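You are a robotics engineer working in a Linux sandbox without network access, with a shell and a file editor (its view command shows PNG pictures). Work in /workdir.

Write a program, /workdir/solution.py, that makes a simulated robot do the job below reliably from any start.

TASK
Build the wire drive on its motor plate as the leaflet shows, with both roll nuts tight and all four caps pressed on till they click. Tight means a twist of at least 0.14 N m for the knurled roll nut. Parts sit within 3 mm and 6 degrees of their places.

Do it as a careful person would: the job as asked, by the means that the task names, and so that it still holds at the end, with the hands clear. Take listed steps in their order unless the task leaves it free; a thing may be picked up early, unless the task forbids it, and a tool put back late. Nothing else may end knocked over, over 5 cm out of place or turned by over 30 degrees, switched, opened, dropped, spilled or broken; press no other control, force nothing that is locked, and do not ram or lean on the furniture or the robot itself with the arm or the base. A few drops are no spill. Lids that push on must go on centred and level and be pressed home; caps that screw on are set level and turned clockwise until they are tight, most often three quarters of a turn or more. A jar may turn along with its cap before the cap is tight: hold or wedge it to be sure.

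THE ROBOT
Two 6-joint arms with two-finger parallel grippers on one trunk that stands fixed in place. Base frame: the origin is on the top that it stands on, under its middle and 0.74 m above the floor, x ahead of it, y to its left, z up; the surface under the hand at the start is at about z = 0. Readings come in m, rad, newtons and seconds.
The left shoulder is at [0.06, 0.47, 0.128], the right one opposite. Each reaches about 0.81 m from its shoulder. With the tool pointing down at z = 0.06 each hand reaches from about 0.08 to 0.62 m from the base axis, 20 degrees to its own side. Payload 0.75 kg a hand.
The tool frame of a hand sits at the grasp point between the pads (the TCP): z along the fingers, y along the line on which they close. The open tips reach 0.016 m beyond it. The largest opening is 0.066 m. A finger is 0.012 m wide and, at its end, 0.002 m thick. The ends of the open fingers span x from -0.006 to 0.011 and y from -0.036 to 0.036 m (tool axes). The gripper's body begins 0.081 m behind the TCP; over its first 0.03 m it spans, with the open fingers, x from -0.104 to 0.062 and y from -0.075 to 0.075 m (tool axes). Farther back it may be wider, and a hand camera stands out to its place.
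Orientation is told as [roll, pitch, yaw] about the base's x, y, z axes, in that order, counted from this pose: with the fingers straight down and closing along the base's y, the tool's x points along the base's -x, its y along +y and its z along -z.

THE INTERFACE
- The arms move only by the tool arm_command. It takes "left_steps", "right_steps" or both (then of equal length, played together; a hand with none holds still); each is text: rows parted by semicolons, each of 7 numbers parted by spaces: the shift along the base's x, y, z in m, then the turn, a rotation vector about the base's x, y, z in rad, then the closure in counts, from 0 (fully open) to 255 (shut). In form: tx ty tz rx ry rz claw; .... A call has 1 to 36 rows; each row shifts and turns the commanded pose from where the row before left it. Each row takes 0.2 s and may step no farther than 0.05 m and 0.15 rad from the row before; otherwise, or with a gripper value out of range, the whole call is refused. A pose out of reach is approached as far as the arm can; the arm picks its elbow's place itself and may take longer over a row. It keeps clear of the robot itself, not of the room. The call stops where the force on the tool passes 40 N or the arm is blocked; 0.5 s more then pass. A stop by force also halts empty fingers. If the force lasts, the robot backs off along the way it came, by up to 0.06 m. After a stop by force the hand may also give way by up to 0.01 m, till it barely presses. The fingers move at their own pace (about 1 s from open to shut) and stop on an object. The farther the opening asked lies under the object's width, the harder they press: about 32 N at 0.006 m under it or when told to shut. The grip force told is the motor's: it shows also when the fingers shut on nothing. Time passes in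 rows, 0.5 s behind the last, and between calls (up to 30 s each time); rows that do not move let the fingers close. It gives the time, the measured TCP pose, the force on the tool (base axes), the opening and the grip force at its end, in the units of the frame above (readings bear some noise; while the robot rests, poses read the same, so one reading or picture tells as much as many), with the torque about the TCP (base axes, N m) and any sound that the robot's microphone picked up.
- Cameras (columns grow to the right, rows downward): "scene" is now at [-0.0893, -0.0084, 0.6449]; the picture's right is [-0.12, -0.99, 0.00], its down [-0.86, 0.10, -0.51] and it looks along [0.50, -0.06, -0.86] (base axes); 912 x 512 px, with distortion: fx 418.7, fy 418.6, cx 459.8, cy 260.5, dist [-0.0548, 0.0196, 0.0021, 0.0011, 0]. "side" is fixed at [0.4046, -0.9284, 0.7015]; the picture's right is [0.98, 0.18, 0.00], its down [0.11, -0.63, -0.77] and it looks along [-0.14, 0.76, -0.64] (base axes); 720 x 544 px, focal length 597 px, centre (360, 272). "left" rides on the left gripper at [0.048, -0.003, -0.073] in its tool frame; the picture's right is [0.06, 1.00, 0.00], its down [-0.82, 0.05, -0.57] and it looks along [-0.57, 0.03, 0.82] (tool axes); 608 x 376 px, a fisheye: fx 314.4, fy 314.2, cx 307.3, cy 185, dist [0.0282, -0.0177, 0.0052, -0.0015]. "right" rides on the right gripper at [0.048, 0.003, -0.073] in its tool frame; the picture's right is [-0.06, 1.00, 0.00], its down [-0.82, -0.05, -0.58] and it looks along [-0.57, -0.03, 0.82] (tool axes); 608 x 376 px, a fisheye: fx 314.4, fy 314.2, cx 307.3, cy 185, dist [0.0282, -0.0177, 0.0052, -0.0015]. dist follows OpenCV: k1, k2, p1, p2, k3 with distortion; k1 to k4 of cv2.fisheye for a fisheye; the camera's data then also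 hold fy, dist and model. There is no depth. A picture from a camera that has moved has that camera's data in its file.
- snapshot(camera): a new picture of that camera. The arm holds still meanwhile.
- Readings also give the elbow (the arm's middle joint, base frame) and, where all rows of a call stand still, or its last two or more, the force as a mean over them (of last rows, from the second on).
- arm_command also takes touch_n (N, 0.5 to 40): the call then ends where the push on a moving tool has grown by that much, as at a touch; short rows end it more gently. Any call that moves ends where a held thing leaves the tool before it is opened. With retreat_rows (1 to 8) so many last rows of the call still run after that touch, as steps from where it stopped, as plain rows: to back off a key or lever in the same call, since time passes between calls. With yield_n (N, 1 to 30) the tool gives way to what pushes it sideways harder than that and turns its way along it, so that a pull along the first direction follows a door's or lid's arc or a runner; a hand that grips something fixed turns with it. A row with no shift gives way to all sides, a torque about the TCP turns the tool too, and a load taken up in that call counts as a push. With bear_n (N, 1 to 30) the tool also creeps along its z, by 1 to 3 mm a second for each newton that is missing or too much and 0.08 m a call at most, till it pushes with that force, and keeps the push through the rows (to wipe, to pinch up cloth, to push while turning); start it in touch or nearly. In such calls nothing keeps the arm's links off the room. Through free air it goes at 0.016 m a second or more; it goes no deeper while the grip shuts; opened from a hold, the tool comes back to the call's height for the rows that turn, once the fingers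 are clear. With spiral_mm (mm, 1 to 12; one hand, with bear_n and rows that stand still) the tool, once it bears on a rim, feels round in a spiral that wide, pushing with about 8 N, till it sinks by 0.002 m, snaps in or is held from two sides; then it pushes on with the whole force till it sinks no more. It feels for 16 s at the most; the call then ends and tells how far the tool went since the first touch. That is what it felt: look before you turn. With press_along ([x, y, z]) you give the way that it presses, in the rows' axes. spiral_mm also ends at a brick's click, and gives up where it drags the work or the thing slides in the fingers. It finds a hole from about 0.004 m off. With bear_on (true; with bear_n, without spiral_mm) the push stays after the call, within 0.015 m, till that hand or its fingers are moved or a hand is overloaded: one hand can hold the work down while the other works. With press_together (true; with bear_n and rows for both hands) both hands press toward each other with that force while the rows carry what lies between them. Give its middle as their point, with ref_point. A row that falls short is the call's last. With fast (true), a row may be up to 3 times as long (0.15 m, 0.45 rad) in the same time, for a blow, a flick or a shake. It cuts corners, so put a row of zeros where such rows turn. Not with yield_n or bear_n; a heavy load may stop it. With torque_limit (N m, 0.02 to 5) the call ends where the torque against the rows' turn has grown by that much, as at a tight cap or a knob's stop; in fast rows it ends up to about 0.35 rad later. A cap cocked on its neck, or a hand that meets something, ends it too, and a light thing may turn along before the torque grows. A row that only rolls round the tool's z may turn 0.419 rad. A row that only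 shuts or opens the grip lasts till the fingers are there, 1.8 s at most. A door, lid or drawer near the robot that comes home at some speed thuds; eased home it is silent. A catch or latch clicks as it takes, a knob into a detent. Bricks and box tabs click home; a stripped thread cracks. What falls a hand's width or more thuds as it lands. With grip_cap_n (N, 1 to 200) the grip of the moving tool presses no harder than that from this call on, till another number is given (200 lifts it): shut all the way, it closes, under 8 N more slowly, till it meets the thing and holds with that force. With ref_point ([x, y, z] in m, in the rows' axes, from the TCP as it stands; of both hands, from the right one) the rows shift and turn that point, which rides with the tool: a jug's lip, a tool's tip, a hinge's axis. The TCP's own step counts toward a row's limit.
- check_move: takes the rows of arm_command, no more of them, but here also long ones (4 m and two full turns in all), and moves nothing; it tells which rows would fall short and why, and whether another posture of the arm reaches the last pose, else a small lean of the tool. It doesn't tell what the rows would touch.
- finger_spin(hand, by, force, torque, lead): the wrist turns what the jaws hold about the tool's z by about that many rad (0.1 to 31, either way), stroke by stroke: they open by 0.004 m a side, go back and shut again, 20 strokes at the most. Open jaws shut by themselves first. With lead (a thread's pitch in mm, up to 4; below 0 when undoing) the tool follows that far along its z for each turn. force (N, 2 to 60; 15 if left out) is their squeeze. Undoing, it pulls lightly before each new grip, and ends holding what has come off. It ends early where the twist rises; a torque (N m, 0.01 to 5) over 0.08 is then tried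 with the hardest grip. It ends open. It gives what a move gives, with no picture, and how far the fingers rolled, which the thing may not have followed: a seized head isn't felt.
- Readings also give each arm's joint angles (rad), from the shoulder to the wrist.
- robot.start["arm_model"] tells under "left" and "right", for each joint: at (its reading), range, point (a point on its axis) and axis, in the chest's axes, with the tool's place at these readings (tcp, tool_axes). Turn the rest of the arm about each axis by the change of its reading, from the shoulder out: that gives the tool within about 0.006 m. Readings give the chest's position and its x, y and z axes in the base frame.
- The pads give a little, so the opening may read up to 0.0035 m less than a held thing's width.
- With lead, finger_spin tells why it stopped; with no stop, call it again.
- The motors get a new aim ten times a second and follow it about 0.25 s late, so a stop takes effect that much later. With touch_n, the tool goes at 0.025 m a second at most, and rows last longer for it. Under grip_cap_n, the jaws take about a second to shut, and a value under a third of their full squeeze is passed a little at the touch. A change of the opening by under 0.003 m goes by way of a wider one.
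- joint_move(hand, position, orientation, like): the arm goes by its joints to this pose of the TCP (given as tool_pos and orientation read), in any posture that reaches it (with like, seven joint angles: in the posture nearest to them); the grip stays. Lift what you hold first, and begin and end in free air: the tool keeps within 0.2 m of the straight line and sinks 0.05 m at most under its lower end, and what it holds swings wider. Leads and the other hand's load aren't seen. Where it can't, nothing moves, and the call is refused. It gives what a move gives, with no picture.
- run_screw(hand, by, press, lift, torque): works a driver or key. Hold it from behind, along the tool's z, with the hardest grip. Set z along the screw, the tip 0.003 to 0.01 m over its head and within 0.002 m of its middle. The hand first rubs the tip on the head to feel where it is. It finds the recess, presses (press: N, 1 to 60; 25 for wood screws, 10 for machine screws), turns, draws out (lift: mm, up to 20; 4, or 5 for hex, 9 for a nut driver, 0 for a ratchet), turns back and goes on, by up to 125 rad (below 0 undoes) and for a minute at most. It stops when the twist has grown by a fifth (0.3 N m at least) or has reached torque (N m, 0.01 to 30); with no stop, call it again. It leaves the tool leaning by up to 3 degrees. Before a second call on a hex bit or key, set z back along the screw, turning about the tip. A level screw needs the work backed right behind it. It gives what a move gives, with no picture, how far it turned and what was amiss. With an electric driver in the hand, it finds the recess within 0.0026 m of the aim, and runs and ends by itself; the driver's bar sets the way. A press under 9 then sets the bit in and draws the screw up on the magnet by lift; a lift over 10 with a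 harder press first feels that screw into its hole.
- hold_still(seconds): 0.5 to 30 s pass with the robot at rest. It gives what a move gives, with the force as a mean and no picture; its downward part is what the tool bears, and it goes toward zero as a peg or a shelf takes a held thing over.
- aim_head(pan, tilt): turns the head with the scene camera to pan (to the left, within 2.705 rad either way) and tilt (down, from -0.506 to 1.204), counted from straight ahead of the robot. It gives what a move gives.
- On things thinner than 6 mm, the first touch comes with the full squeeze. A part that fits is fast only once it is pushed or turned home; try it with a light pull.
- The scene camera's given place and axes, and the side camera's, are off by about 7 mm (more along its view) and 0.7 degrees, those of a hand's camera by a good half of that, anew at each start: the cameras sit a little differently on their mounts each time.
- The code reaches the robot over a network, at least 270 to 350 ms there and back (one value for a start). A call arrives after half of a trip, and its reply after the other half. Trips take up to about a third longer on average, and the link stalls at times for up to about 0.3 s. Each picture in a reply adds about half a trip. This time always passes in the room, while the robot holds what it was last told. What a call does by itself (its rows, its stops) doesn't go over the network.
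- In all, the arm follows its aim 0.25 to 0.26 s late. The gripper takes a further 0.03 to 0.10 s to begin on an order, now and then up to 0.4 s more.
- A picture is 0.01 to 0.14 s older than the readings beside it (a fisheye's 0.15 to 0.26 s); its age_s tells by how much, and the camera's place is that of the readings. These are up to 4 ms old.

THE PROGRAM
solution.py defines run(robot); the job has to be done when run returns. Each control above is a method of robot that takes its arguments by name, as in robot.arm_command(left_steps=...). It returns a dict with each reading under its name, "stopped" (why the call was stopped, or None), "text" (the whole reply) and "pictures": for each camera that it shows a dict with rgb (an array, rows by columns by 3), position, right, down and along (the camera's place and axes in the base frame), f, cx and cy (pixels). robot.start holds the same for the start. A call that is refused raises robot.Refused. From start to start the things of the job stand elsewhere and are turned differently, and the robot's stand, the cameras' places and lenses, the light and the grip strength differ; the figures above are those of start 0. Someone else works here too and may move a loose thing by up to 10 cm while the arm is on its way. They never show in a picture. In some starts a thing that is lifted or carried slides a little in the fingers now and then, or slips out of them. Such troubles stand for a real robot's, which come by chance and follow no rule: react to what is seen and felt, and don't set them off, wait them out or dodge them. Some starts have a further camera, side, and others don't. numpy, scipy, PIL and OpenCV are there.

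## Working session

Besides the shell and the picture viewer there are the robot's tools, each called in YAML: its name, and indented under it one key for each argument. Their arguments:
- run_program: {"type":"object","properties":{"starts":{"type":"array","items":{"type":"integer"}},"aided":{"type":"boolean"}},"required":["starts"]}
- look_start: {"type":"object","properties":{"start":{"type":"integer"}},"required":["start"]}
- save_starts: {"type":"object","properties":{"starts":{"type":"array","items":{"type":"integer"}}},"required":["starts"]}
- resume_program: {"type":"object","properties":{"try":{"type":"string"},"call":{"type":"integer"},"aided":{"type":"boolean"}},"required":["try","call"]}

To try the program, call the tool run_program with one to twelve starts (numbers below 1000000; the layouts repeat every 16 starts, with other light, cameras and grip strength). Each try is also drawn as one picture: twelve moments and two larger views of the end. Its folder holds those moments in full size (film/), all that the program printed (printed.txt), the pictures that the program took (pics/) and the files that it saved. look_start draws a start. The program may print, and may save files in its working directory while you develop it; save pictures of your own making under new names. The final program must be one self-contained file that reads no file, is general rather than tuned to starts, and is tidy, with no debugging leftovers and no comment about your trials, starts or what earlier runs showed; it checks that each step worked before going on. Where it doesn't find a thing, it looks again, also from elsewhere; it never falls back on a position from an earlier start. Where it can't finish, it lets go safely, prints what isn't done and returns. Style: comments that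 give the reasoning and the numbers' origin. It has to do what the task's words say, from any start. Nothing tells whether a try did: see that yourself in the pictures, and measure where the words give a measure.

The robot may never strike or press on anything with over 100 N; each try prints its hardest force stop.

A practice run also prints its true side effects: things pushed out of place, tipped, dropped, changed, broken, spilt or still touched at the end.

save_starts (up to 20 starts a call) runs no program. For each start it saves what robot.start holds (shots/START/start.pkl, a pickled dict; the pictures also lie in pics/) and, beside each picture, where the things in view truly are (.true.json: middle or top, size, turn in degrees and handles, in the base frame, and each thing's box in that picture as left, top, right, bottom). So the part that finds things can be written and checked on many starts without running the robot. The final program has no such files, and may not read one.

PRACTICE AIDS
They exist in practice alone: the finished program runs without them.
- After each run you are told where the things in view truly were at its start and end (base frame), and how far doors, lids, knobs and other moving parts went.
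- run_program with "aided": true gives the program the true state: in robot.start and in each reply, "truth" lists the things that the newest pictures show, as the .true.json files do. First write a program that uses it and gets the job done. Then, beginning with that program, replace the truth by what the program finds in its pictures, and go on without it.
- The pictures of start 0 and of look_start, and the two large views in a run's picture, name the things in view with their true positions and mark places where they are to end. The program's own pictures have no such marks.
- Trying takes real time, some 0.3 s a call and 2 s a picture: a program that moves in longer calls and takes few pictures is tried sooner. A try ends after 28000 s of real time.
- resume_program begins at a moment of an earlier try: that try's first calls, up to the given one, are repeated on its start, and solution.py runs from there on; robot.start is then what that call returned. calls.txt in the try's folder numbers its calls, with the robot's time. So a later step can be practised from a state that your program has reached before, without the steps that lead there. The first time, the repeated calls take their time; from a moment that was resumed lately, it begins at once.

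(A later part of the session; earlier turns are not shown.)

```bash
cd /workdir; cat src/h_planning.py
```

```text
from g_bench import *


# ----------------------------------------------------------------------------------------------
# Planning: which arm grips a part how, and by which way it travels
# ----------------------------------------------------------------------------------------------

MOST_LEAN = 20 * DEG                           # of the hand as it fits a part
RAIL = grid([-0.03, 0.03], np.linspace(-0.075, 0.075, 5), [-0.06])     # the robot keeps these 0.11 m off its shoulders' axes
CLEAR = 28 * MM                                # a hand that has let go is clear of all parts so far up
HOVER = 22 * MM                                # a part waits this far over what it will meet first


class Grasp:
    """The tool's pose in a part's frame. It may lean about the line on which the fingers close."""

    def __init__(self, grip, yaw, lean):
        self.grip, self.lean = grip, lean
        turn = rot_z(yaw) @ rot_y(lean) @ FINGERS_DOWN
        bite = 3 * MM                          # the pads bear this far behind their ends
        height = bite * abs(math.cos(lean)) + FINGERTIP_HALF * abs(math.sin(lean))
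        self.frame = pose(grip.point + height * UP - turn @ (FINGERTIP - bite * UP), turn)


# A way to take a part up: the fingers come down at `opening` and stay at least `least` from all else.
Pick = namedtuple("Pick", "cost arm grasp opening least")
# One carry. `goal` is where the part is left: its seat if `final`, or else a spot on the table from which it goes on.
Plan = namedtuple("Plan", "cost pick goal final")


def lean_of(tool):
    return angle_between(tool[:3, 2], -UP)


def finger_height(tool, opening):
    return min(apply(tool @ at, FINGER.corners)[:, 2].min() for at in finger_poses(opening))


def posture_cost(arm, tool, rise):
    """Infinite unless the arm reaches a pose and can rise straight from it; it grows towards the limits."""
    low, high = arm.angles_for(tool, 0.15), arm.angles_for(shifted(tool, rise * UP), 0.15)
    if low is None or high is None:
        return math.inf
    shunned = sum(4 * math.exp(-np.sum(np.square(step_between(other, tool) / np.repeat([0.04, 0.5], 3))))
                  for other in arm.shunned if np.abs(other - tool)[:3, 3].max() < 0.08)
    cramped = 500 * max(0.0, 0.12 - np.linalg.norm((apply(tool, RAIL) - arm.kinematics.shoulder)[:, :2], axis=1).min())
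    return 4 * max(0.0, 0.7 - high[2]) + 0.15 * abs(low[5]) + 2 * max(0.0, abs(low[5]) - 2.6) + shunned + cramped


def crowding_cost(room, tool, opening, least):
    """Infinite where the fingers would come within `least` of something, on the way down or at its end."""
    fingers, hand = np.min([room.gaps(shifted(tool, rise * UP), opening) for rise in (0, 0.015, 0.04)], axis=0)
    if fingers < least or hand < least + 2 * MM:
        return math.inf
    return 4 * math.exp(-(fingers - least) / (3 * MM)) + 4 * math.exp(-(hand - least) / (8 * MM))


def at_ease(arm, room, tool):
    """Whether the open hand has ample room at a pose, and the arm is well within its limits."""
    return posture_cost(arm, tool, 0.0) < 3 and min(room.gaps(tool, arm.OPEN)) > 0.028


def grasps_of(part):
    """The grasps from above that keep the fingers off the table and off the rest of the part."""
    itself = Room(apply(part.frame, part.kind.shape.cloud))
    for grip in part.kind.grips:
        for yaw, lean in grid(grip.yaws, np.arange(-180, 180, 10) * DEG):
            grasp = Grasp(grip, yaw, lean)
            tool = part.frame @ grasp.frame
            if lean_of(tool) < 56 * DEG:
                lift = max(0.0, 2.2 * MM - finger_height(tool, grip.wide))
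                tool = shifted(tool, lift * UP)
                grasp.frame = inverse(part.frame) @ tool
                if lift < 3 * MM and all(crowding_cost(itself, tool, opening, -1 * MM) < math.inf
                                         for opening in np.linspace(grip.width + 2 * MM, grip.wide, 3)):
                    yield grasp


def pick_options(arms, room, part):
    """The ways to take up a part, the cheapest first. Only where there is no other may the fingers brush past things."""
    room, options = room.around(part.frame[:3, 3]), []
    reachable = [(posture_cost(arm, part.frame @ grasp.frame, 0.035), arm, grasp) for grasp in grasps_of(part) for arm in arms]
    for least in (2 * MM, 0.5 * MM, -2 * MM):
        for cost, arm, grasp in reachable:
            tool, opening = part.frame @ grasp.frame, grasp.grip.wide if least > 1 * MM else grasp.grip.loose
            if cost < math.inf:
                cost += crowding_cost(room, tool, opening, least) + lean_of(tool) / (20 * DEG) + 1.5 * (not grasp.grip.fitting)
            if cost < math.inf:
                options.append(Pick(cost + 5 * (2 - least / MM), arm, grasp, opening, least))
        if any(option.cost < 8 for option in options):
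            break
    return sorted(options, key=lambda option: option.cost)


class Seating:
    """The ways to bring a kind of part to its seat (in the base frame)."""

    def __init__(self, room, kind, seat):
        self.room, self.kind, self.seat, self.known = room.around(seat[:3, 3]), kind, seat, {}

    def best(self, arm, grasp):
        """The cost and the part's pose for the best of the turns in which it fits its seat."""
        # A nut is spun about the tool's axis, so that must be the nut's too.
        if not grasp.grip.fitting or abs(grasp.lean) > (0 if self.kind is NUT else MOST_LEAN) + 0.01:
            return math.inf, None
        options = []
        for turn in np.arange(0, 2 * math.pi - 0.01, self.kind.period or 15 * DEG):
            goal = self.seat @ pose(rotation=rot_z(turn))
            tool = goal @ grasp.frame
            key = arm, grasp.grip, grasp.lean, round(yaw_of(tool) / (5 * DEG))
                cost = posture_cost(arm, tool, self.kind.lead + HOVER) + abs(grasp.lean) / (10 * DEG)
                if cost < math.inf:
                    cost += crowding_cost(self.room, tool, grasp.grip.loose, 0.5 * MM)
                self.known[key] = cost
            options.append((self.known[key], goal))
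        return min(options, key=lambda option: option[0])


def free_spots(room, radius):
    """Spots on the table with room for a part and a hand, and a cost for their being cramped."""
    spots = grid(np.arange(0.08, 0.5, 0.015), np.arange(-0.42, 0.421, 0.015))
    any_thing = cKDTree(room.points[:, :2]).query(spots)[0] - radius
    tall_thing = cKDTree(room.points[room.points[:, 2] > 0.05, :2]).query(spots)[0]
    costs = 4 * np.exp(-any_thing / 0.015) + 12 * np.exp(-tall_thing / 0.03)
    usable = (any_thing > 0.012) & (tall_thing > 0.04)
    return spots[usable], costs[usable]


def best_release(kind, grip, tool):
    """The cost and pose for letting go of a part on the table, where `tool` is the hand's pose in its frame.

    If the hand can't lean far enough to stand it upright, it is left to topple to as near upright as may be.
    """
    turns = np.array([np.eye(3)] + [rot_y(lean) @ FINGERS_DOWN @ tool[:3, :3].T for lean in np.arange(-55, 56, 5) * DEG])
    options = [(math.inf, np.eye(4))]
    for turn, end in zip(turns, kind.toppled(turns[:, 2])):
        lie, tilt = kind.resting(turn), angle_between(end, UP)
        hand = lie @ tool
        if lean_of(hand) < 56 * DEG and finger_height(hand, grip.wide) > 1 * MM and apply(hand, HAND.corners)[:, 2].min() > 6 * MM:
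            fall = angle_between(turn[2], end)
            options.append((10 * (tilt > 0.1) + tilt / (20 * DEG) + fall / (12 * DEG) + lean_of(hand) / (30 * DEG), lie))
    return min(options, key=lambda option: option[0])


def find_spot(arm, room, kind, grip, tool, near):
    """A pose on the table, near a place and handy for the arm, in which to leave a part. None if there is none."""
    lie = best_release(kind, grip, tool)[1]
    spots, costs = free_spots(room, kind.shape.radius * (2 - max(lie[2, 2], 0)))
    reach = np.linalg.norm(spots - arm.kinematics.shoulder[:2], axis=1)
    costs = costs + 5 * np.linalg.norm(spots - near[:2], axis=1) + np.interp(reach, [0.18, 0.3, 0.45, 0.6], [4, 0, 0, 4])
    options = [(math.inf, None)]
    for i in np.argsort(costs)[:200:8]:
        for yaw in np.arange(0, 360, 30) * DEG:
            goal = pose((*spots[i], 0), rot_z(yaw)) @ lie
            cost = costs[i] + posture_cost(arm, goal @ tool, 0.035)
            if cost < min(option[0] for option in options):
                options.append((cost + crowding_cost(room, goal @ tool, grip.wide, 4 * MM), goal))
    return min(options, key=lambda option: option[0])[1]


def plan_righting(room, part, picks):
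    """The carry that brings a toppled part nearest to upright."""
    costs = [pick.cost + best_release(part.kind, pick.grasp.grip, pick.grasp.frame)[0] for pick in picks]
    for i in np.argsort(costs)[:20]:
        goal = find_spot(picks[i].arm, room, part.kind, picks[i].grasp.grip, picks[i].grasp.frame, part.middle)
        if goal is not None:
            return Plan(costs[i], picks[i], goal, False)
    raise Setback("no way found to stand the %s up" % part.kind.name)


def plan_carry(arms, room, part, seat):
    """The best next carry for a part: to its seat if one grasp does it well, or else to a handier spot."""
    picks = pick_options(arms, room, part)
    if not picks:
        raise Setback("no hand can get at the " + part.kind.name)
    if part.tilt > 0.1:
        return plan_righting(room, part, picks)
    seating, best = Seating(room, part.kind, seat), Plan(math.inf, None, None, False)
    for pick in picks:
        if pick.cost < best.cost:
            more, goal = seating.best(pick.arm, pick.grasp)
            if pick.cost + more < best.cost:
                best = Plan(pick.cost + more, pick, goal, True)

    # From a free spot, the arm that reaches the seat best can take the part upright and at any yaw.
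    grip = part.kind.grips[0]
    onward = {arm: min(seating.best(arm, Grasp(grip, yaw, 0.0))[0] for yaw in grip.yaws) + 2.0 for arm in arms}
    if picks[0].cost + min(onward.values()) < best.cost:
        spots, costs = free_spots(room, np.linalg.norm((part.kind.shape.corners - grip.point)[:, :2], axis=1).max())
        reaches = {arm: np.linalg.norm(spots - arm.kinematics.shoulder[:2], axis=1) for arm in arms}
        costs = costs + 3 * np.linalg.norm(spots - part.frame[:2, 3], axis=1) + 3 * np.linalg.norm(spots - seat[:2, 3], axis=1)
        costs = costs + np.min([onward[arm] + np.interp(reach, [0.18, 0.28, 0.52, 0.575, 0.58], [3, 0, 0, 1, 50])
                                for arm, reach in reaches.items()], axis=0)
        for giver in arms:
            handy = np.argsort(costs + np.interp(reaches[giver], [0.18, 0.28, 0.52, 0.575, 0.66], [3, 0, 0, 1, 6]))[:12]
            for pick in [pick for pick in picks if pick.arm is giver][:12]:
                for i, yaw in ((i, yaw) for i in handy for yaw in np.arange(0, 360, 30) * DEG):
                    if pick.cost + costs[i] >= best.cost:
                        continue
                    goal = pose((*spots[i], 0), rot_z(yaw))
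                    total = pick.cost + costs[i] + posture_cost(giver, goal @ pick.grasp.frame, 0.035)
                    if total < best.cost:
                        total += crowding_cost(room, goal @ pick.grasp.frame, pick.grasp.grip.wide, 4 * MM)
                    if total < best.cost:
                        best = Plan(total, pick, goal, False)
    if best.pick is None:
        raise Setback("no way found to bring the %s to its seat" % part.kind.name)
    return best


def climb(arm, tool, height):
    """Joint angles that raise the tool to a height, as straight up as the arm's reach allows."""
    path = []
    inward = unit((arm.kinematics.shoulder - tool[:3, 3]) * (1, 1, 0))
    while tool[2, 3] < height - 1e-4:
        tool = shifted(tool, min(0.025, height - tool[2, 3]) * UP)
        for _ in range(12):
            angles = arm.angles_for(tool)
            if angles is not None and angles[2] > 0.4:
                break
            tool = shifted(tool, 5 * MM * inward)
        else:
            break
        path.append(angles)
    return path


def between(first, second):
    count = max(1, math.ceil(np.max(np.abs(second - first) / (0.08, 0.08, 0.12, 0.14, 0.12, 0.135))))
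    return [first + (second - first) * (i + 1) / count for i in range(count)]


def route(arm, room, goal, load=None):
    """Joint angles from here to a pose: up, across and down, higher and closer in only where that is needed."""
    end = arm.reach(goal)

    def drawn_in(angles, radius):
        tool = arm.tool_at(angles)
        outward = (tool[:3, 3] - arm.kinematics.shoulder) * (1, 1, 0)
        reach = np.linalg.norm(outward)
        result = arm.angles_for(shifted(tool, outward * (np.clip(reach, 0.22, radius) / reach - 1)), 0.0)
        return angles if result is None else result

    def least_gap(path):
        tools = [arm.tool_at(angles) for angles in path]
        return min(min(*room.gaps(tool, arm.opening), room.gap_of(load.kind.shape, tool @ load.frame) if load else 1.0)
                   for tool in tools)

    options = []
    low = [(0.085, 0.7)] if load else []       # a part that is carried low can't fall far
    for height, radius in low + list(grid([0.17, 0.24, 0.32], [0.7, 0.45, 0.33, 0.23])):
        up = [arm.angles] + climb(arm, arm.tool, height)
        down = [end] + climb(arm, goal, max(height, min(0.17, goal[2, 3] + 0.02)))
        corners = [up[-1], drawn_in(up[-1], radius), drawn_in(down[-1], radius), down[-1]]
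        across = [angles for first, second in zip(corners, corners[1:]) if np.abs(second - first).max() > 1e-4
                  for angles in between(first, second)] or [down[-1]]
        options.append((least_gap(across), up[1:] + across + down[-2::-1]))
        if options[-1][0] > 18 * MM:
            break
    gap, path = max(options, key=lambda option: option[0])
    if gap < 4 * MM:
        raise Setback("the %s arm has no clear way" % arm.side)
    return path
```

```bash
cd /workdir; cat src/i_finding.py
```

```text
from h_planning import *


# ----------------------------------------------------------------------------------------------
# Finding the plate, the leaflet and the parts
# ----------------------------------------------------------------------------------------------

def find_plate(picture):
    """Fits the plate to a picture from the head, beginning where its black sockets and its rim match best."""
    cell, half = 3 * MM, 50
    xs, ys = np.arange(-0.05, 0.7, cell), np.arange(-0.5, 0.5, cell)
    pixels = picture.project(apply(inverse(picture.told), grid(xs, ys, [PLATE_HEIGHT + 5 * MM])))
    above = cv2.remap(picture.rgb[..., 2].astype(np.float32), pixels.reshape(len(xs), len(ys), 2).astype(np.float32),
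                      None, cv2.INTER_LINEAR, borderMode=cv2.BORDER_REPLICATE)
    above = cv2.GaussianBlur(np.log(above + 15), (0, 0), 1.0)
    span = np.arange(-half, half + 1) * cell
    points, size = grid(span, span, [0.5 * MM]), (len(span), len(span))
    black = Shape(solid for solid in PLATE.solids if solid.material == MATERIAL["black"]).distance(points) < 2 * MM
    beyond_rim = Shape(PLATE.solids[:1]).distance(points - 3 * MM * UP)
    pattern, mask = np.where(black, -2.0, 0.5 * (beyond_rim > 0)), beyond_rim < 12 * MM
    guesses = []
    for yaw in range(-180, 180, 4):
        turn = cv2.getRotationMatrix2D((half, half), yaw, 1)
        template, weight = (cv2.warpAffine(layer.reshape(size).astype(np.float32), turn, size) for layer in (pattern, mask))
        scores = np.nan_to_num(cv2.matchTemplate(above, template, cv2.TM_CCOEFF_NORMED, mask=weight), posinf=0)
        i, j = np.unravel_index(np.where(scores < 1, scores, 0).argmax(), scores.shape)
        guesses.append((scores[i, j], pose((xs[i + half], ys[j + half], PLATE_HEIGHT), rot_z(yaw * DEG))))
    return max((fit_edges(picture, [(PLATE, np.eye(4))], inverse(picture.told) @ guess,
                          sure(0.02, 0.02, 0.007, 0.012, 0.012, 0.1), search=6)
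                for _, guess in sorted(guesses, key=lambda guess: -guess[0])[:5]), key=lambda fit: fit.score)


def find_leaflet(picture, plate):
    """The leaflet's pose in the plate's frame: it stands some 0.2 m behind it, more or less to one side."""
    def best_fit(starts, search):
        return max((fit_edges(picture, [(LEAFLET, np.eye(4))], start, sure(0.03, 0.03, 0.001, 0.003, 0.003, 0.04),
                              search=search, widths=(4, 2.5, 1.2)) for start in starts), key=lambda fit: fit.score).frame

    rough = best_fit([plate @ pose((0.19, y, -PLATE_HEIGHT)) for y in np.arange(-0.2, 0.21, 0.04)], 16)
    # A printed frame runs 10 mm inside the card's edge and may have caught the fit.
    return inverse(plate) @ best_fit([rough @ pose((x * MM, 0, 0)) for x in (-14, -7, 0, 7)], 0)


class View:
    """A hand camera's picture with the arm's readings at that time."""

    def __init__(self, arm):
        self.arm, self.angles, self.width = arm, arm.angles, arm.width
        self.picture = Picture(arm.robot.snapshot(camera=arm.side)["pictures"][arm.side])

    @property
    def camera(self):
        return self.arm.tool_at(self.angles) @ self.arm.mount

    def fingers(self, shapes=(FINGER, FINGER_ROOT)):
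        return [(shape, inverse(self.arm.mount) @ at) for at in finger_poses(self.width) for shape in shapes]

    def seen(self, bodies):
        to_camera = inverse(self.camera)
        return [(shape, to_camera @ at) for shape, at in bodies]

    def expect(self, frame, *sigmas):
        """A pose in the camera's axes, and the information about it: its doubt (base axes) joins the calibration's."""
        slopes, expected = Calibration.slopes(self.arm, self.angles, frame)
        spread = np.kron(np.eye(2), frame[:3, :3].T) * sigmas
        return expected, np.linalg.inv(2 * slopes @ self.arm.doubt @ slopes.T + spread @ spread.T)


def find_fingers(view):
    """The tool's pose in its camera. From a wrong distance, the edges of the fingers' windows attract the fit."""
    fingers, told = [(FINGER, at) for at in finger_poses(view.width)], inverse(view.arm.told_mount)
    prior, fits = sure(0.004, 0.004, 0.004, 0.006, 0.006, 0.006), []
    for depth in np.arange(-12, 13, 3) * MM:
        fit = Fit(shifted(told, depth * UP))
        for search, widths in ((40, (8, 5, 3)), (0, (3, 1.2))):
            fit = fit_edges(view.picture, fingers, fit.frame, prior, [(FINGER_ROOT, fit.frame @ at) for _, at in fingers],
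                            search=search, creases=0, centre=told, widths=widths)
        fits.append(fit)
    return max(fits, key=lambda fit: fit.score)


def bare_table(arm, tool, width, bench, step):
    """For every `step`-th pixel of a hand's camera, whether it should show the table."""
    camera = tool @ arm.mount
    rows, columns = (np.arange(step / 2 - 0.5, size, step) for size in (arm.lens.height, arm.lens.width))
    rays = arm.lens.rays(grid(rows, columns)[:, ::-1])
    screens = bench.screens() + [(shape, tool @ at) for at in finger_poses(width) for shape in (FINGER, FINGER_ROOT)]
    hidden_beyond = cast([(shape, inverse(camera) @ at) for shape, at in screens], rays)[0]
    distance = camera[2, 3] / np.maximum(-rays @ camera[2, :3], 1e-6)
    bare = (distance < np.minimum(hidden_beyond, 3 * camera[2, 3])) & bench.on_table(apply(camera, rays * distance[:, None]), 0.01)
    return bare.reshape(len(rows), len(columns)).astype(np.uint8)


def open_around(arm, tool, bench, points):
    """How much open table the hand's camera would show around each point, and how far off the point is."""
    step = 8
    margins = cv2.distanceTransform(np.pad(bare_table(arm, tool, arm.OPEN, bench, step), 1), cv2.DIST_L2, 3) * step
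    points = apply(inverse(tool @ arm.mount), points)
    distance = np.linalg.norm(points, axis=1)
    pixels = (arm.lens.project(points) / step + 0.5).astype(np.float32)
    margin = cv2.remap(margins, pixels[None], None, cv2.INTER_LINEAR)[0] - step / 2
    return margin * distance / arm.lens.focal[0], distance


class Lookouts:
    """Poses from which the hands overlook the table, with the patches of it that each one shows well."""

    def __init__(self, arms, bench):
        patches = grid(np.arange(-0.08, 0.68, 0.015), np.arange(-0.66, 0.661, 0.015), [5 * MM])
        within_reach = np.min([np.linalg.norm((patches - arm.kinematics.shoulder)[:, :2], axis=1) for arm in arms], axis=0) < 0.66
        self.patches, self.poses, shown = patches[within_reach & bench.on_table(patches, 0.02)], [], []
        room = bench.room()
        for arm in arms:
            for waist, radius, yaw in grid(np.arange(-40, 111, 15) * DEG, [0.22, 0.3, 0.38, 0.46, 0.54],
                                           np.array([0, -60, 60, -120, 120]) * DEG):
                heading = rot_z(-waist * np.sign(arm.kinematics.shoulder[1]))
                for height in (0.14, 0.19):
                    tool = pose(arm.kinematics.shoulder * (1, 1, 0) + heading @ (radius, 0, height),
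                                heading @ rot_z(yaw) @ FINGERS_DOWN)
                    if at_ease(arm, room, tool) and at_ease(arm, room, shifted(tool, -0.02 * UP)):
                        self.poses.append((arm, tool))
                        shown.append(self.shown_from(arm, tool, bench))
                        break
        self.shown = np.array(shown)

    def shown_from(self, arm, tool, bench):
        """A patch counts as shown when it is near, seen steeply, and has 18 mm of open table around it."""
        margin, distance = open_around(arm, tool, bench, self.patches)
        return (margin > 18 * MM) & (distance < min(0.34, 1.5 * (tool @ arm.mount)[2, 3]))


def ball(radius):
    return cv2.getStructuringElement(cv2.MORPH_ELLIPSE, (2 * radius + 1, 2 * radius + 1))


def ramp(values, low, high):
    return np.clip((values - low) / (high - low), 0, 1)


class Scan:
    """The blobs that a view shows on the bare table, and what they are."""

    # Hue and its spread in degrees, and the saturation that is left under the palest light.
    PAINTS = {"red": (3, 15, 0.3), "orange": (22, 16, 0.4), "yellow": (48, 17, 0.4), "brass": (50, 24, 0.25), "green": (135, 35, 0.3)}

    def __init__(self, view, bench):
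        self.view, self.camera, picture = view, view.camera, view.picture
        self.others = view.fingers() + view.seen(bench.screens())
        coarse = bare_table(view.arm, view.arm.tool_at(view.angles), view.width, bench, 4)
        self.bare = cv2.erode(cv2.resize(coarse, (picture.width, picture.height), interpolation=cv2.INTER_NEAREST), ball(6))

        # Any part has edges of over 12 levels per pixel; scuffs and soft shadows stay under half of that.
        sharp = (np.sqrt(sum(np.square(slope).sum(axis=2) for slope in gradients(picture))) > 12).view(np.uint8)
        image = cv2.GaussianBlur(picture.rgb.astype(np.float32) / 255, (0, 0), 0.7)
        open_table = (self.bare > cv2.dilate(sharp, ball(12))).astype(np.float32) + 1e-4
        table = cv2.blur(image * open_table[..., None], (121, 121)) / cv2.blur(open_table, (121, 121))[..., None]
        relative = np.log((image + 0.04) / (table + 0.04))
        brightness, bluer = np.exp(relative.mean(axis=2)), relative[..., 2] - relative[..., 0]
        # Bare steel may be as bright as the table, but it is less blue. So are deep shadows, which must not count.
        tinted = np.abs(bluer) > 0.15 + 0.3 * np.maximum(1 - brightness, 0)
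        marks = cv2.morphologyEx((sharp | tinted) * self.bare, cv2.MORPH_CLOSE, ball(3))
        filled = cv2.drawContours(marks, cv2.findContours(marks, cv2.RETR_EXTERNAL, cv2.CHAIN_APPROX_SIMPLE)[0], -1, 1, -1)
        count, self.labels, self.boxes, middles = cv2.connectedComponentsWithStats(
            cv2.dilate(cv2.erode(filled, ball(3)), ball(2)))
        rays = picture.rays(np.nan_to_num(middles)) @ self.camera[:3, :3].T
        distances = (8 * MM - self.camera[2, 3]) / rays[:, 2]
        self.places = self.camera[:3, 3] + rays * distances[:, None]
        self.sizes = np.sqrt(self.boxes[:, 4]) * distances / picture.focal[0]
        self.blobs = [blob for blob in range(1, count) if 11 * MM < self.sizes[blob] < 0.1 and distances[blob] < 0.45]
        self.cut = set(np.unique(self.labels[cv2.erode(self.bare, ball(3), borderValue=0) == 0]))

        # How well each pixel goes with each material, from 0 to 1.
        hue, saturation, _ = cv2.split(cv2.cvtColor(image, cv2.COLOR_RGB2HSV))
        self.looks = {name: ramp(saturation, least / 2, least) * ramp(np.abs(wrap(hue - middle, 360)), 1.3 * spread, 0.7 * spread)
                      for name, (middle, spread, least) in self.PAINTS.items()}
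        self.looks["blue"] = ramp(bluer, 0.1, 0.25)
        plain = 1 - np.max([self.looks["blue"]] + [self.looks[name] * ramp(saturation, 0.3, 0.6) for name in self.PAINTS], axis=0)
        self.looks.update(black=plain * ramp(brightness, 0.9, 0.6), white=plain * ramp(brightness, 0.3, 0.6),
                          **dict.fromkeys(("steel", "base", "hole"), plain))

    def sketch(self, kind, frame):
        """A small picture of a part's materials (255 for none) and the pixel of its first corner."""
        seen = inverse(self.camera) @ frame
        corners = self.view.picture.project(apply(seen, kind.shape.corners))
        origin = np.floor(corners.min(axis=0)).astype(int)
        sketch = np.full(np.ceil(corners.max(axis=0) - origin).astype(int)[::-1] + 1, 255, np.uint8)
        solids = kind.shape.solids
        outlines = np.split(np.rint(corners - origin).astype(np.int32), np.cumsum([len(solid.corners) for solid in solids]))
        for i in np.argsort(-np.linalg.norm(apply(seen, [solid.centre for solid in solids]), axis=1)):
            cv2.fillConvexPoly(sketch, cv2.convexHull(outlines[i]), solids[i].material)
        return sketch, origin

    def under(self, part):
        """The share of a part that is in plain view, and the blob that covers it there (0 for none)."""
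        if np.linalg.norm(part.frame[:3, 3] - self.camera[:3, 3]) > 0.6:
            return 0.0, 0
        sketch, origin = self.sketch(part.kind, part.frame)
        bare, labels = (cv2.warpAffine(layer.astype(np.uint8), np.c_[np.eye(2), -origin], sketch.shape[::-1])[sketch < 255]
                        for layer in (self.bare, self.labels))
        counts = np.bincount(labels[bare > 0], minlength=1).astype(float)
        counts[0] /= 5
        return bare.mean(), counts.argmax()

    def likeness(self, blob, kind, frame, reach):
        """How well a part covers a blob with its own colours (1 at best), and its pose after the best shift."""
        sketch, origin = self.sketch(kind, frame)
        move = np.c_[np.eye(2), reach - origin]
        size = tuple(np.add(sketch.shape[::-1], 2 * reach).tolist())
        inside, bare = (cv2.warpAffine(layer.view(np.uint8), move, size).astype(np.float32)
                        for layer in (self.labels == blob, self.bare))
        scores = sum(cv2.matchTemplate(inside * (1 + cv2.warpAffine(self.looks[MATERIALS[material]], move, size)) - bare,
                                       (sketch == material).astype(np.float32), cv2.TM_CCORR)
                     for material in np.unique(sketch) if material < 255)
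        shift = np.array(np.unravel_index(scores.argmax(), scores.shape)[::-1]) - reach
        middle, picture = apply(frame, kind.shape.centre), self.view.picture
        ray = self.camera[:3, :3] @ picture.rays(picture.project(apply(inverse(self.camera), middle)) + shift)
        place = self.camera[:3, 3] + ray * (middle[2] - self.camera[2, 3]) / ray[2]
        return float(scores.max() / max(self.boxes[blob, 4], np.sum(sketch < 255))), shifted(frame, place - middle)

    def weigh(self, blob, part):
        """How well a part explains a blob by both its edges and its colours, and the fit of those edges."""
        kind = part.kind
        expected, prior = self.view.expect(part.frame, 0.004, 0.004, 0.002, 0.01, 0.01, 0.15 if part.period else 0.001)
        fit = fit_edges(self.view.picture, [(kind.shape, np.eye(4))], expected, prior, self.others, search=6, widths=(3, 2, 1.2))
        toothed = 1.3 if kind in (PINION, GEAR) else 1.0       # many of the teeth's edges are too fine to be seen
        return toothed * fit.score * self.likeness(blob, kind, self.camera @ fit.frame, 0)[0], fit

    def identify(self, blob, models):
        """The part that explains a blob best, and its fit. `models` are parts as they might lie, at the origin."""
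        guesses = []
        for model in models:
            for yaw in np.arange(0, model.period or 0.01, min(model.period / 3, 15 * DEG) or 1):
                frame = pose(self.places[blob] * (1, 1, 0), rot_z(yaw)) @ model.frame
                score, frame = self.likeness(blob, model.kind, frame, 4 + self.boxes[blob, 2:4].max() // 3)
                guesses.append((Thing(model.kind, frame, score), model))
        fits, tried = {}, []
        for guess, model in sorted(guesses, key=lambda pair: -pair[0].score):
            if tried.count(model) < 3 and len(tried) < 7 + 2 * sum(other.tilt > 0.1 for other in models):
                tried.append(model)
                guess.score, fits[guess] = self.weigh(blob, guess)
        best = max(fits, key=lambda guess: guess.score)
        best.move_to(self.camera @ fits[best].frame)
        return best, fits[best]
```

```bash
cd /workdir; cat src/j_scout.py; cat dev/z_debug.py
```

```text
from i_finding import *


# ----------------------------------------------------------------------------------------------
# Getting about and getting to know the bench
# ----------------------------------------------------------------------------------------------

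def level(frame, height):
    return pose((*frame[:2, 3], height), rot_z(yaw_of(frame)))


class Scout:
    """Moves the arms through free air and keeps track of where everything is."""

    def __init__(self, robot):
        self.robot = robot
        self.arms = [Arm(robot, side) for side in ("left", "right")]
        self.calibration = Calibration(self.arms)
        self.bench = Bench(self.arms)
        self.lookouts = self.load = self.placed = None
        self.random = np.random.default_rng(0)                 # so that a second look is from elsewhere
        self.glimpses = []                     # places of blobs that could not be made out

    @staticmethod
    def rest_pose(arm):
        return pose(arm.kinematics.shoulder * (1, 1, 0) + (0.24, 0, 0.24), FINGERS_DOWN)

    def park(self, arm):
        if abs(arm.angles[0]) > 0.3:
            arm.follow(route(arm, self.bench.room(), self.rest_pose(arm)))

    def travel(self, arm, goal):
        """Goes to a pose in free air, once the other arm is out of the way."""
        self.park(self.arms[arm is self.arms[0]])
        arm.follow(route(arm, self.bench.room(), goal, self.load))

    def head_picture(self, pan, tilt):
        self.robot.aim_head(pan=pan, tilt=tilt)
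        return Picture(self.robot.snapshot(camera="scene")["pictures"]["scene"])

    def find_fixtures(self):
        for arm in self.arms:
            # Nothing is known yet, so each hand is first drawn in at its height and only then swung aside.
            rest = arm.angles_for(self.rest_pose(arm))
            drawn_in = np.r_[arm.angles[0], rest[1:5], arm.angles[5]]
            arm.follow(between(arm.angles, drawn_in) + between(drawn_in, rest))
        for pan, tilt in ((0, 0.95), (0.4, 0.95), (-0.4, 0.95), (0, 1.2)):
            picture = self.head_picture(pan, tilt)
            fit = find_plate(picture)
            log("plate", round(fit.score, 2), np.round((picture.told @ fit.frame)[:3, 3], 3))  # dev
            if fit.score > 0.55:
                self.bench.plate = Thing(None, level(picture.told @ fit.frame, PLATE_HEIGHT))
                self.bench.leaflet = find_leaflet(picture, fit.frame)
                return
        raise Setback("the motor plate is not in sight")

    def sight_fingers(self, view):
        fit = find_fingers(view)
        show("fingers", view, fit)  # dev
        if fit.score > 0.78:
            self.calibration.add(view.arm, view.angles, None, fit, 0.06)

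    def sight_plate(self, view, others=()):
        plate = self.bench.plate
        known = sum(arm is view.arm and thing is plate for arm, _, thing, _, _ in self.calibration.sightings)
        others = view.fingers() + list(others)
        if known >= 3:
            expected, prior = view.expect(plate.frame, 0.002, 0.002, 0.002, 0.01, 0.01, 0.01)
            fit = fit_edges(view.picture, self.bench.assembly(), expected, prior, others, search=10)
        else:
            # The wrist may be rolled by several degrees, which no shift of the outline makes up for.
            expected, prior = view.expect(plate.frame, 0.012, 0.012, 0.004, 0.01, 0.01, 0.02)
            fit = Fit(expected)
            for turn in (0, -0.06, 0.06, -0.12, 0.12, -0.18, 0.18):
                if fit.score < 0.6:
                    rough = fit_edges(view.picture, self.bench.assembly(), expected @ pose(rotation=rot_z(turn)), prior,
                                      others, search=80, widths=(6, 4))
                    fine = fit_edges(view.picture, self.bench.assembly(), rough.frame, prior, others, search=8,
                                     widths=(5, 3, 1.2))
                    fit = max(fit, fine, key=lambda option: option.score)
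        show("plate", view, fit, expected)  # dev
        if fit.score > 0.52 and fit.count > 150:
            self.calibration.add(view.arm, view.angles, plate, fit, 0.1)
            return fit.frame
        return None

    def viewpoint(self, arm, target, yaw, lean, distance):
        """A pose from which the hand looks at a point; it leans out further where the arm falls short."""
        outward = target - arm.kinematics.shoulder
        heading = rot_z(math.atan2(outward[1], outward[0]))
        room = self.bench.room()
        for more in np.r_[0, 10, -10, 20, -20, 30, 40, 50, 60] * DEG:
            turn = heading @ rot_y(lean[0] - more) @ rot_x(lean[1]) @ rot_z(yaw) @ FINGERS_DOWN
            sight_line = apply(arm.mount, unit([0, -0.25, 1]) * distance)      # just past the fingertips
            tool = pose(target - turn @ sight_line, turn)
            if tool[2, 3] > 0.07 and at_ease(arm, room, tool):
                return tool
        return None

    def calibrate(self, arm):
        """Looks at the own fingers and then at the plate from several sides."""
        sightings = 0
        for number, (yaw, pitch, roll) in enumerate(np.array(
                [(0, 0, 0), (-60, 0, 15), (-130, 0, 0), (-20, -25, -15), (60, 5, -15), (130, -10, 10), (20, 20, 0)]) * DEG):
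            tool = self.viewpoint(arm, apply(self.bench.plate.frame, (0.015, 0, 0)), yaw, (pitch, roll), 0.215)
            if tool is None:
                continue
            arm.opening = (66, 66, 45, 66, 55, 35, 66)[number] * MM
            self.travel(arm, tool)
            view = View(arm)
            self.sight_fingers(view)
            sightings += self.sight_plate(view) is not None
        log("calibrated", arm.side, sightings, np.round(arm.errors * 1000), np.round(np.sqrt(np.diag(arm.doubt)) * 1000, 1), np.round(self.bench.plate.frame[:3, 3], 4))  # dev
        if sightings < 3:
            raise Setback("the %s hand's camera doesn't make out the plate" % arm.side)

    def sight_part(self, view, part, doubt):
        """Fits a part at rest that is thought to lie within about `doubt` of its place."""
        expected, prior = view.expect(part.frame, doubt, doubt, 0.002, 0.01, 0.01, 0.1 if part.period else 0.001)
        reach = int(np.clip(2.5 * doubt * view.picture.focal[0] / np.linalg.norm(expected[:3, 3]), 6, 70))
        others = view.fingers() + view.seen(self.bench.bodies(but=part))

        def best_fit(start, turns, search):
            return max((fit_edges(view.picture, [(part.kind.shape, np.eye(4))], start @ pose(rotation=rot(turn * part.frame[2, :3])),
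                                  prior, others, search, widths=(4, 2.5, 1.2)) for turn in turns), key=lambda fit: fit.score)

        unsure = doubt > 5 * MM and part.period
        fit = best_fit(expected, np.array([0, -1, 1] if unsure else [0]) * min(0.12, part.period / 3), reach)
        if unsure and part.period == PINION.period:     # only its small square hole tells four of its teeth apart
            fit = best_fit(fit.frame, np.arange(4) * PINION.period / 4, 6)
        show(part.kind.name, view, fit, expected)  # dev
        if fit.score < 0.4:
            return False
        part.move_to(view.camera @ fit.frame)
        self.calibration.add(view.arm, view.angles, part, fit, part.kind.size)
        return True

    def note(self, view):
        """Brings the list of loose parts up to date with what a view shows."""
        scan, loose = Scan(view, self.bench), self.bench.loose
        covered = {part: scan.under(part) for part in loose}
        for part, (share, blob) in covered.items():
            near = np.linalg.norm(part.middle - scan.camera[:3, 3]) < 0.35
            # A dark part may merge with its shadow and leave no blob, but its edges still show.
            if near and share > 0.8 and not blob and scan.weigh(blob, part)[1].score < 0.4:
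                log("gone", part.kind.name, np.round(part.frame[:2, 3], 3))  # dev
                self.bench.miss(part)
        for blob in scan.blobs:
            part, fit = scan.identify(blob, self.bench.wanted())
            known = [old for old in loose if covered.get(old, (0, 0))[1] == blob or np.linalg.norm(old.middle - part.middle) < 0.016]
            if len(known) > 1 or (known and covered.get(known[0], (0, 0))[0] < 0.6):
                continue
            score = part.score
            if known:
                # What a better view has shown counts for a part's being what it was.
                old_score, old_fit = scan.weigh(blob, known[0])
                if old_score + 0.05 + 0.3 * max(known[0].score - old_score, 0) > score:
                    part, fit, score = known[0], old_fit, old_score
                    part.score = max(part.score, score)
                elif old_fit.score > 0.5 and np.linalg.norm(known[0].middle - part.middle) > 0.03:
                    known = []                 # two parts that overlap in this view
            if score < (0.36 if blob in scan.cut else 0.3):
                if not known:
                    self.glimpses.append(scan.places[blob])
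                continue
            if part not in loose:
                log("found", part.kind.name, np.round(part.frame[:2, 3], 3), "%.2f" % score, "cut" * (blob in scan.cut), "TILT %.0f" % (part.tilt / DEG) * int(part.tilt > 0.1), ["%s %.2f" % (old.kind.name, old.score) for old in known])  # dev
                loose[:] = [other for other in loose if other not in known] + [part]
            if score > 0.45 and np.linalg.norm(fit.frame[:3, 3]) < 0.36:
                self.calibration.add(view.arm, view.angles, part, fit, part.kind.size)

    def look_from(self, arm, tool):
        arm.opening = arm.OPEN
        try:
            self.travel(arm, tool)
        except Setback as setback:
            print("Setback:", setback)
        self.note(View(arm))

    def look_at(self, place, distance):
        """Looks at a place on the table from a side where little is in the way."""
        options = [(arm, self.viewpoint(arm, place, yaw, (0, 0), distance)) for arm in self.arms for yaw in range(-2, 3)]
        options = [(arm, tool) for arm, tool in options if tool is not None]
        if options:
            merits = [min(open_around(arm, tool, self.bench, [place])[0][0], 0.03) - 0.03 * tool[2, 2]
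                      - 0.03 * np.linalg.norm((tool - arm.tool)[:3, 3]) + self.random.uniform(0, 0.005) for arm, tool in options]
            self.look_from(*options[np.argmax(merits)])
            log("glimpse", np.round(place, 3), len(self.bench.loose))  # dev

    def search(self, last_places):
        """Goes through the steps of a search: where parts were last, the whole table, and then unclear blobs."""
        poses, shown = self.lookouts.poses, self.lookouts.shown
        unseen, arm = np.ones(shown.shape[1]), None
        self.glimpses = []
        for place in last_places:
            yield self.look_at(place, 0.25)
            for glimpse in [glimpse for glimpse in self.glimpses if np.linalg.norm(glimpse - place) < 0.1]:
                yield self.look_at(glimpse, 0.18)
            unseen += 100 * np.exp(-np.sum(np.square((self.lookouts.patches - place) / 0.09), axis=1))
        while (shown @ unseen).max() > 3:
            efforts = [1 + 3 * (other is not arm) + 0.2 * np.abs(other.kinematics.solve(tool) - other.angles).max()
                       for other, tool in poses]
            best = np.argmax(shown @ unseen / efforts * self.random.uniform(1, 1.2, len(poses)))
            arm, tool = poses[best]
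            unseen[shown[best]] = 0
            yield self.look_from(arm, tool)
            log("survey", arm.side, len(self.bench.loose))  # dev
        visited = []
        for place in self.glimpses[::-1]:
            if all(np.linalg.norm(other - place) > 0.03 for other in visited + [part.middle for part in self.bench.loose]):
                visited.append(place)
                yield self.look_at(place, 0.18)

    def survey(self, kinds):
        """Searches till all parts of these kinds are known. False if they are not by the end."""
        def done():
            return all(len(self.bench.lying(kind)) >= self.bench.to_fit(kind) for kind in kinds)

        return done() or any(done() for _ in self.search([self.bench.strays[kind] for kind in kinds if kind in self.bench.strays]))

# ---- development only ----
import time, pickle, os, traceback
np.set_printoptions(suppress=True, linewidth=200)
T0 = time.time(); DBG = dict(servo=[], truth=[], n=0, t=0, shots=[], tape=[], last=[])
FULL = open('full.txt', 'w')
def log(*a, level=1):
    if level < 2: print('[%d]' % DBG['n'], *a, file=FULL, flush=True)
def clock(): return 't=%.0f real=%.0f cpu=%.0f' % (DBG['t'], time.time() - T0, time.process_time())
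def extras(text): return ' | '.join(x for x in text.split('\n') if x and not x.startswith(('stops so far', 'left_', 'right_', 'chest', 'head', 't:', 'left joints', 'right joints')))
def show(tag, view, fit, expected=None):
    log('    see', tag, '%.2f' % fit.score, fit.count, '' if expected is None else np.round(step_between(expected, fit.frame) * 1000, 1))
    if hasattr(fit, 'outline'):
        DBG['shots'].append(dict(tag=tag, n=view.picture.n, score=fit.score, px=view.picture.project(apply(fit.frame, fit.outline.points)).astype('f2' if 0 else 'f4'), found=fit.found > 0.4))
_pinit = Picture.__init__
def _pi(self, data): _pinit(self, data); self.n = DBG['n']
Picture.__init__ = _pi
class Tap:
    def __init__(s, robot):
        s._r = robot; s.start = robot.start; s.Refused = robot.Refused; s.note('start', {}, robot.start)
    def note(s, name, kw, r):
        DBG['t'] = r.get('t', DBG['t'])
        if r.get('pictures') and r.get('truth'):
            tr = r['truth']; tr = tr['things'] if isinstance(tr, dict) else tr; DBG['last'] = tr
            for t in tr:
                if 'centre' in t: DBG['truth'] = [u for u in DBG['truth'] if not (u['name'] == t['name'] and np.linalg.norm(np.subtract(u['centre'], t['centre'])) < 0.015)] + [t]
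        c = dict(r); c['pictures'] = {k: {a: b for a, b in v.items() if a != 'rgb'} for k, v in (r.get('pictures') or {}).items()}
        DBG['tape'].append((name, kw, c))
    def __getattr__(s, name):
        f = getattr(s._r, name)
        def call(**kw):
            DBG['n'] += 1
            try: r = f(**kw)
            except s.Refused as e:
                DBG['tape'].append((name, kw, str(e))); raise
            s.note(name, kw, r)
            if name != 'snapshot' and (name != 'check_move' or DBG['n'] < 200 or 'short' in r['text']) and extras(r['text']): log('      ~', name, extras(r['text']))
            return r
        return call
TRUE = {'motor pinion': [(PINION, 0)], 'drive gear': [(GEAR, 0)], 'grooved feed roll': [(FEED_ROLL, 0)], 'knurled roll nut': [(NUT, 0)], 'outlet guide': [(OUTLET_GUIDE, 3)], 'middle guide': [(MIDDLE_GUIDE, 3)], 'inlet guide': [(INLET_GUIDE, 1)],
        'pressure arm': [(YELLOW_ARM, 1), (ORANGE_ARM, 1)], 'pivot cap': [(PIVOT_CAP, 0)], 'smooth pressure roll': [(PRESSURE_ROLL, 0)], 'roll cap': [(ROLL_CAP, 0)], 'spring tensioner': [(TENSIONER, 1)]}
def true_frame(t, kind):
    k = dict(TRUE[t['name']])[kind]
    return pose([*t['centre'][:2], t['foot_top_z'][0]], rot_z((t['yaw'] + 90 * k) * DEG)) @ pose([*-kind.shape.centre[:2], 0])
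def tell_truth(job, kind, seat):
    S = job.bench.plate.frame @ seat
    for t in DBG['last']:
        if kind in dict(TRUE.get(t['name'], [])) and np.linalg.norm(true_frame(t, kind)[:3, 3] - S[:3, 3]) < 0.035:
            F = true_frame(t, kind); log('   TRUE', t['centre'], t['foot_top_z'], 'yaw', t['yaw'], 'tilt', t['tilt'], 'off', np.round((F - S)[:3, 3] * 1000))
def true_near(kind, p, r=0.04):
    c = [t for t in DBG['last'] if kind in dict(TRUE.get(t['name'], [])) and np.linalg.norm(t['centre'] - p) < r]
    return min(c, key=lambda t: np.linalg.norm(t['centre'] - p)) if c else None
def tell_held(job):
    L = job.load; p = apply(L.arm.tool @ L.frame, L.kind.shape.centre); t = true_near(L.kind, p)
    if t and (t['tilt'] > 2 or abs(t['centre'][2] - p[2]) > 0.002): log('    true held', np.round((t['centre'] - p) * 1000), 'tilt', t['tilt'])
def tell_drop(job, L):
    log('   DROP from', np.round(L.arm.tool[:3, 3], 3), L.kind.name)
class Pk(pickle.Pickler):
    def persistent_id(s, o):
        if isinstance(o, Tap): return 'robot'
        if isinstance(o, Kind): return 'K%d' % KINDS.index(o)
        if isinstance(o, type) and globals().get(o.__name__) is o: return 'C' + o.__name__
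class Upk(pickle.Unpickler):
    def persistent_load(s, k): return DBG.get('robot') if k == 'robot' else KINDS[int(k[1:])] if k[0] == 'K' else globals()[k[1:]]
RESUME = None; STOP = 99; FUMBLE = {}
def checkpoint(job, number):
    with open('state%d.pkl' % number, 'wb') as f: Pk(f).dump((job, DBG['truth']))
    log('checkpoint', number)
    if number >= STOP: raise Failure('dev stop')
def dev_job(job):
    if RESUME:
        DBG['robot'] = job.robot; job, DBG['truth'] = Upk(open('/workdir/runs/%s/state%d.pkl' % RESUME, 'rb')).load(); Job.get_ready = lambda s: None
    return job
def fumble(job):
    "dev test of the recovery: let the part fall from a leaning hand"
    k = len(job.bench.fitted)
    if k not in FUMBLE: return
    lean, height = FUMBLE.pop(k); L = job.load; arm = L.arm; room = job.bench.room()
    spots, costs = free_spots(room, 0.05); costs += 30 * np.abs(np.linalg.norm(spots - arm.kinematics.shoulder[:2], axis=1) - 0.38)
    for i in np.argsort(costs):
        for yaw in np.arange(0, 6.3, 0.26):
            tool = pose((*spots[i], height), rot_z(yaw) @ rot(np.array(lean) * DEG) @ FINGERS_DOWN)
            if posture_cost(arm, tool, 0.03) < 3 and min(room.gaps(tool, arm.OPEN)) > 0.012:
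                job.travel(arm, tool); arm.set_opening(arm.OPEN); job.robot.hold_still(seconds=1); job.load = None; job.bench.miss(Thing(L.kind, L.place)); job.travel(arm, job.rest_pose(arm)); raise Setback("FUMBLE")
def nut_report(job, arm, seat, tag):
    log("  ", tag, np.round((apply(inverse(arm.tool) @ job.bench.plate.frame, seat[:3, 3]) - FINGERTIP) * 1000, 1), arm.force[2], arm.moment[2], round(arm.width * 1000, 1), "roll %.3f lag %.0f" % (arm.angles[5], 1000 * (arm.aim[5] - arm.angles[5]) if arm.aim is not None else 0), (lambda t: t and (len(t), np.max(t[:-1] or t, axis=0), np.array(t[-1])))(DBG.pop('tw', '')))
_print = print
def print(*a, **k): _print(*a, **k) if "file" in k else log("!!", *a)
_run = run
def run(robot):
    try: _run(Tap(robot))
    except Exception: traceback.print_exc(); log(traceback.format_exc())
    log("end", clock()); _print(clock())
    pickle.dump(dict(servo=DBG['servo'], shots=DBG['shots'], tape=DBG['tape']), open('dbg.pkl', 'wb'))
```

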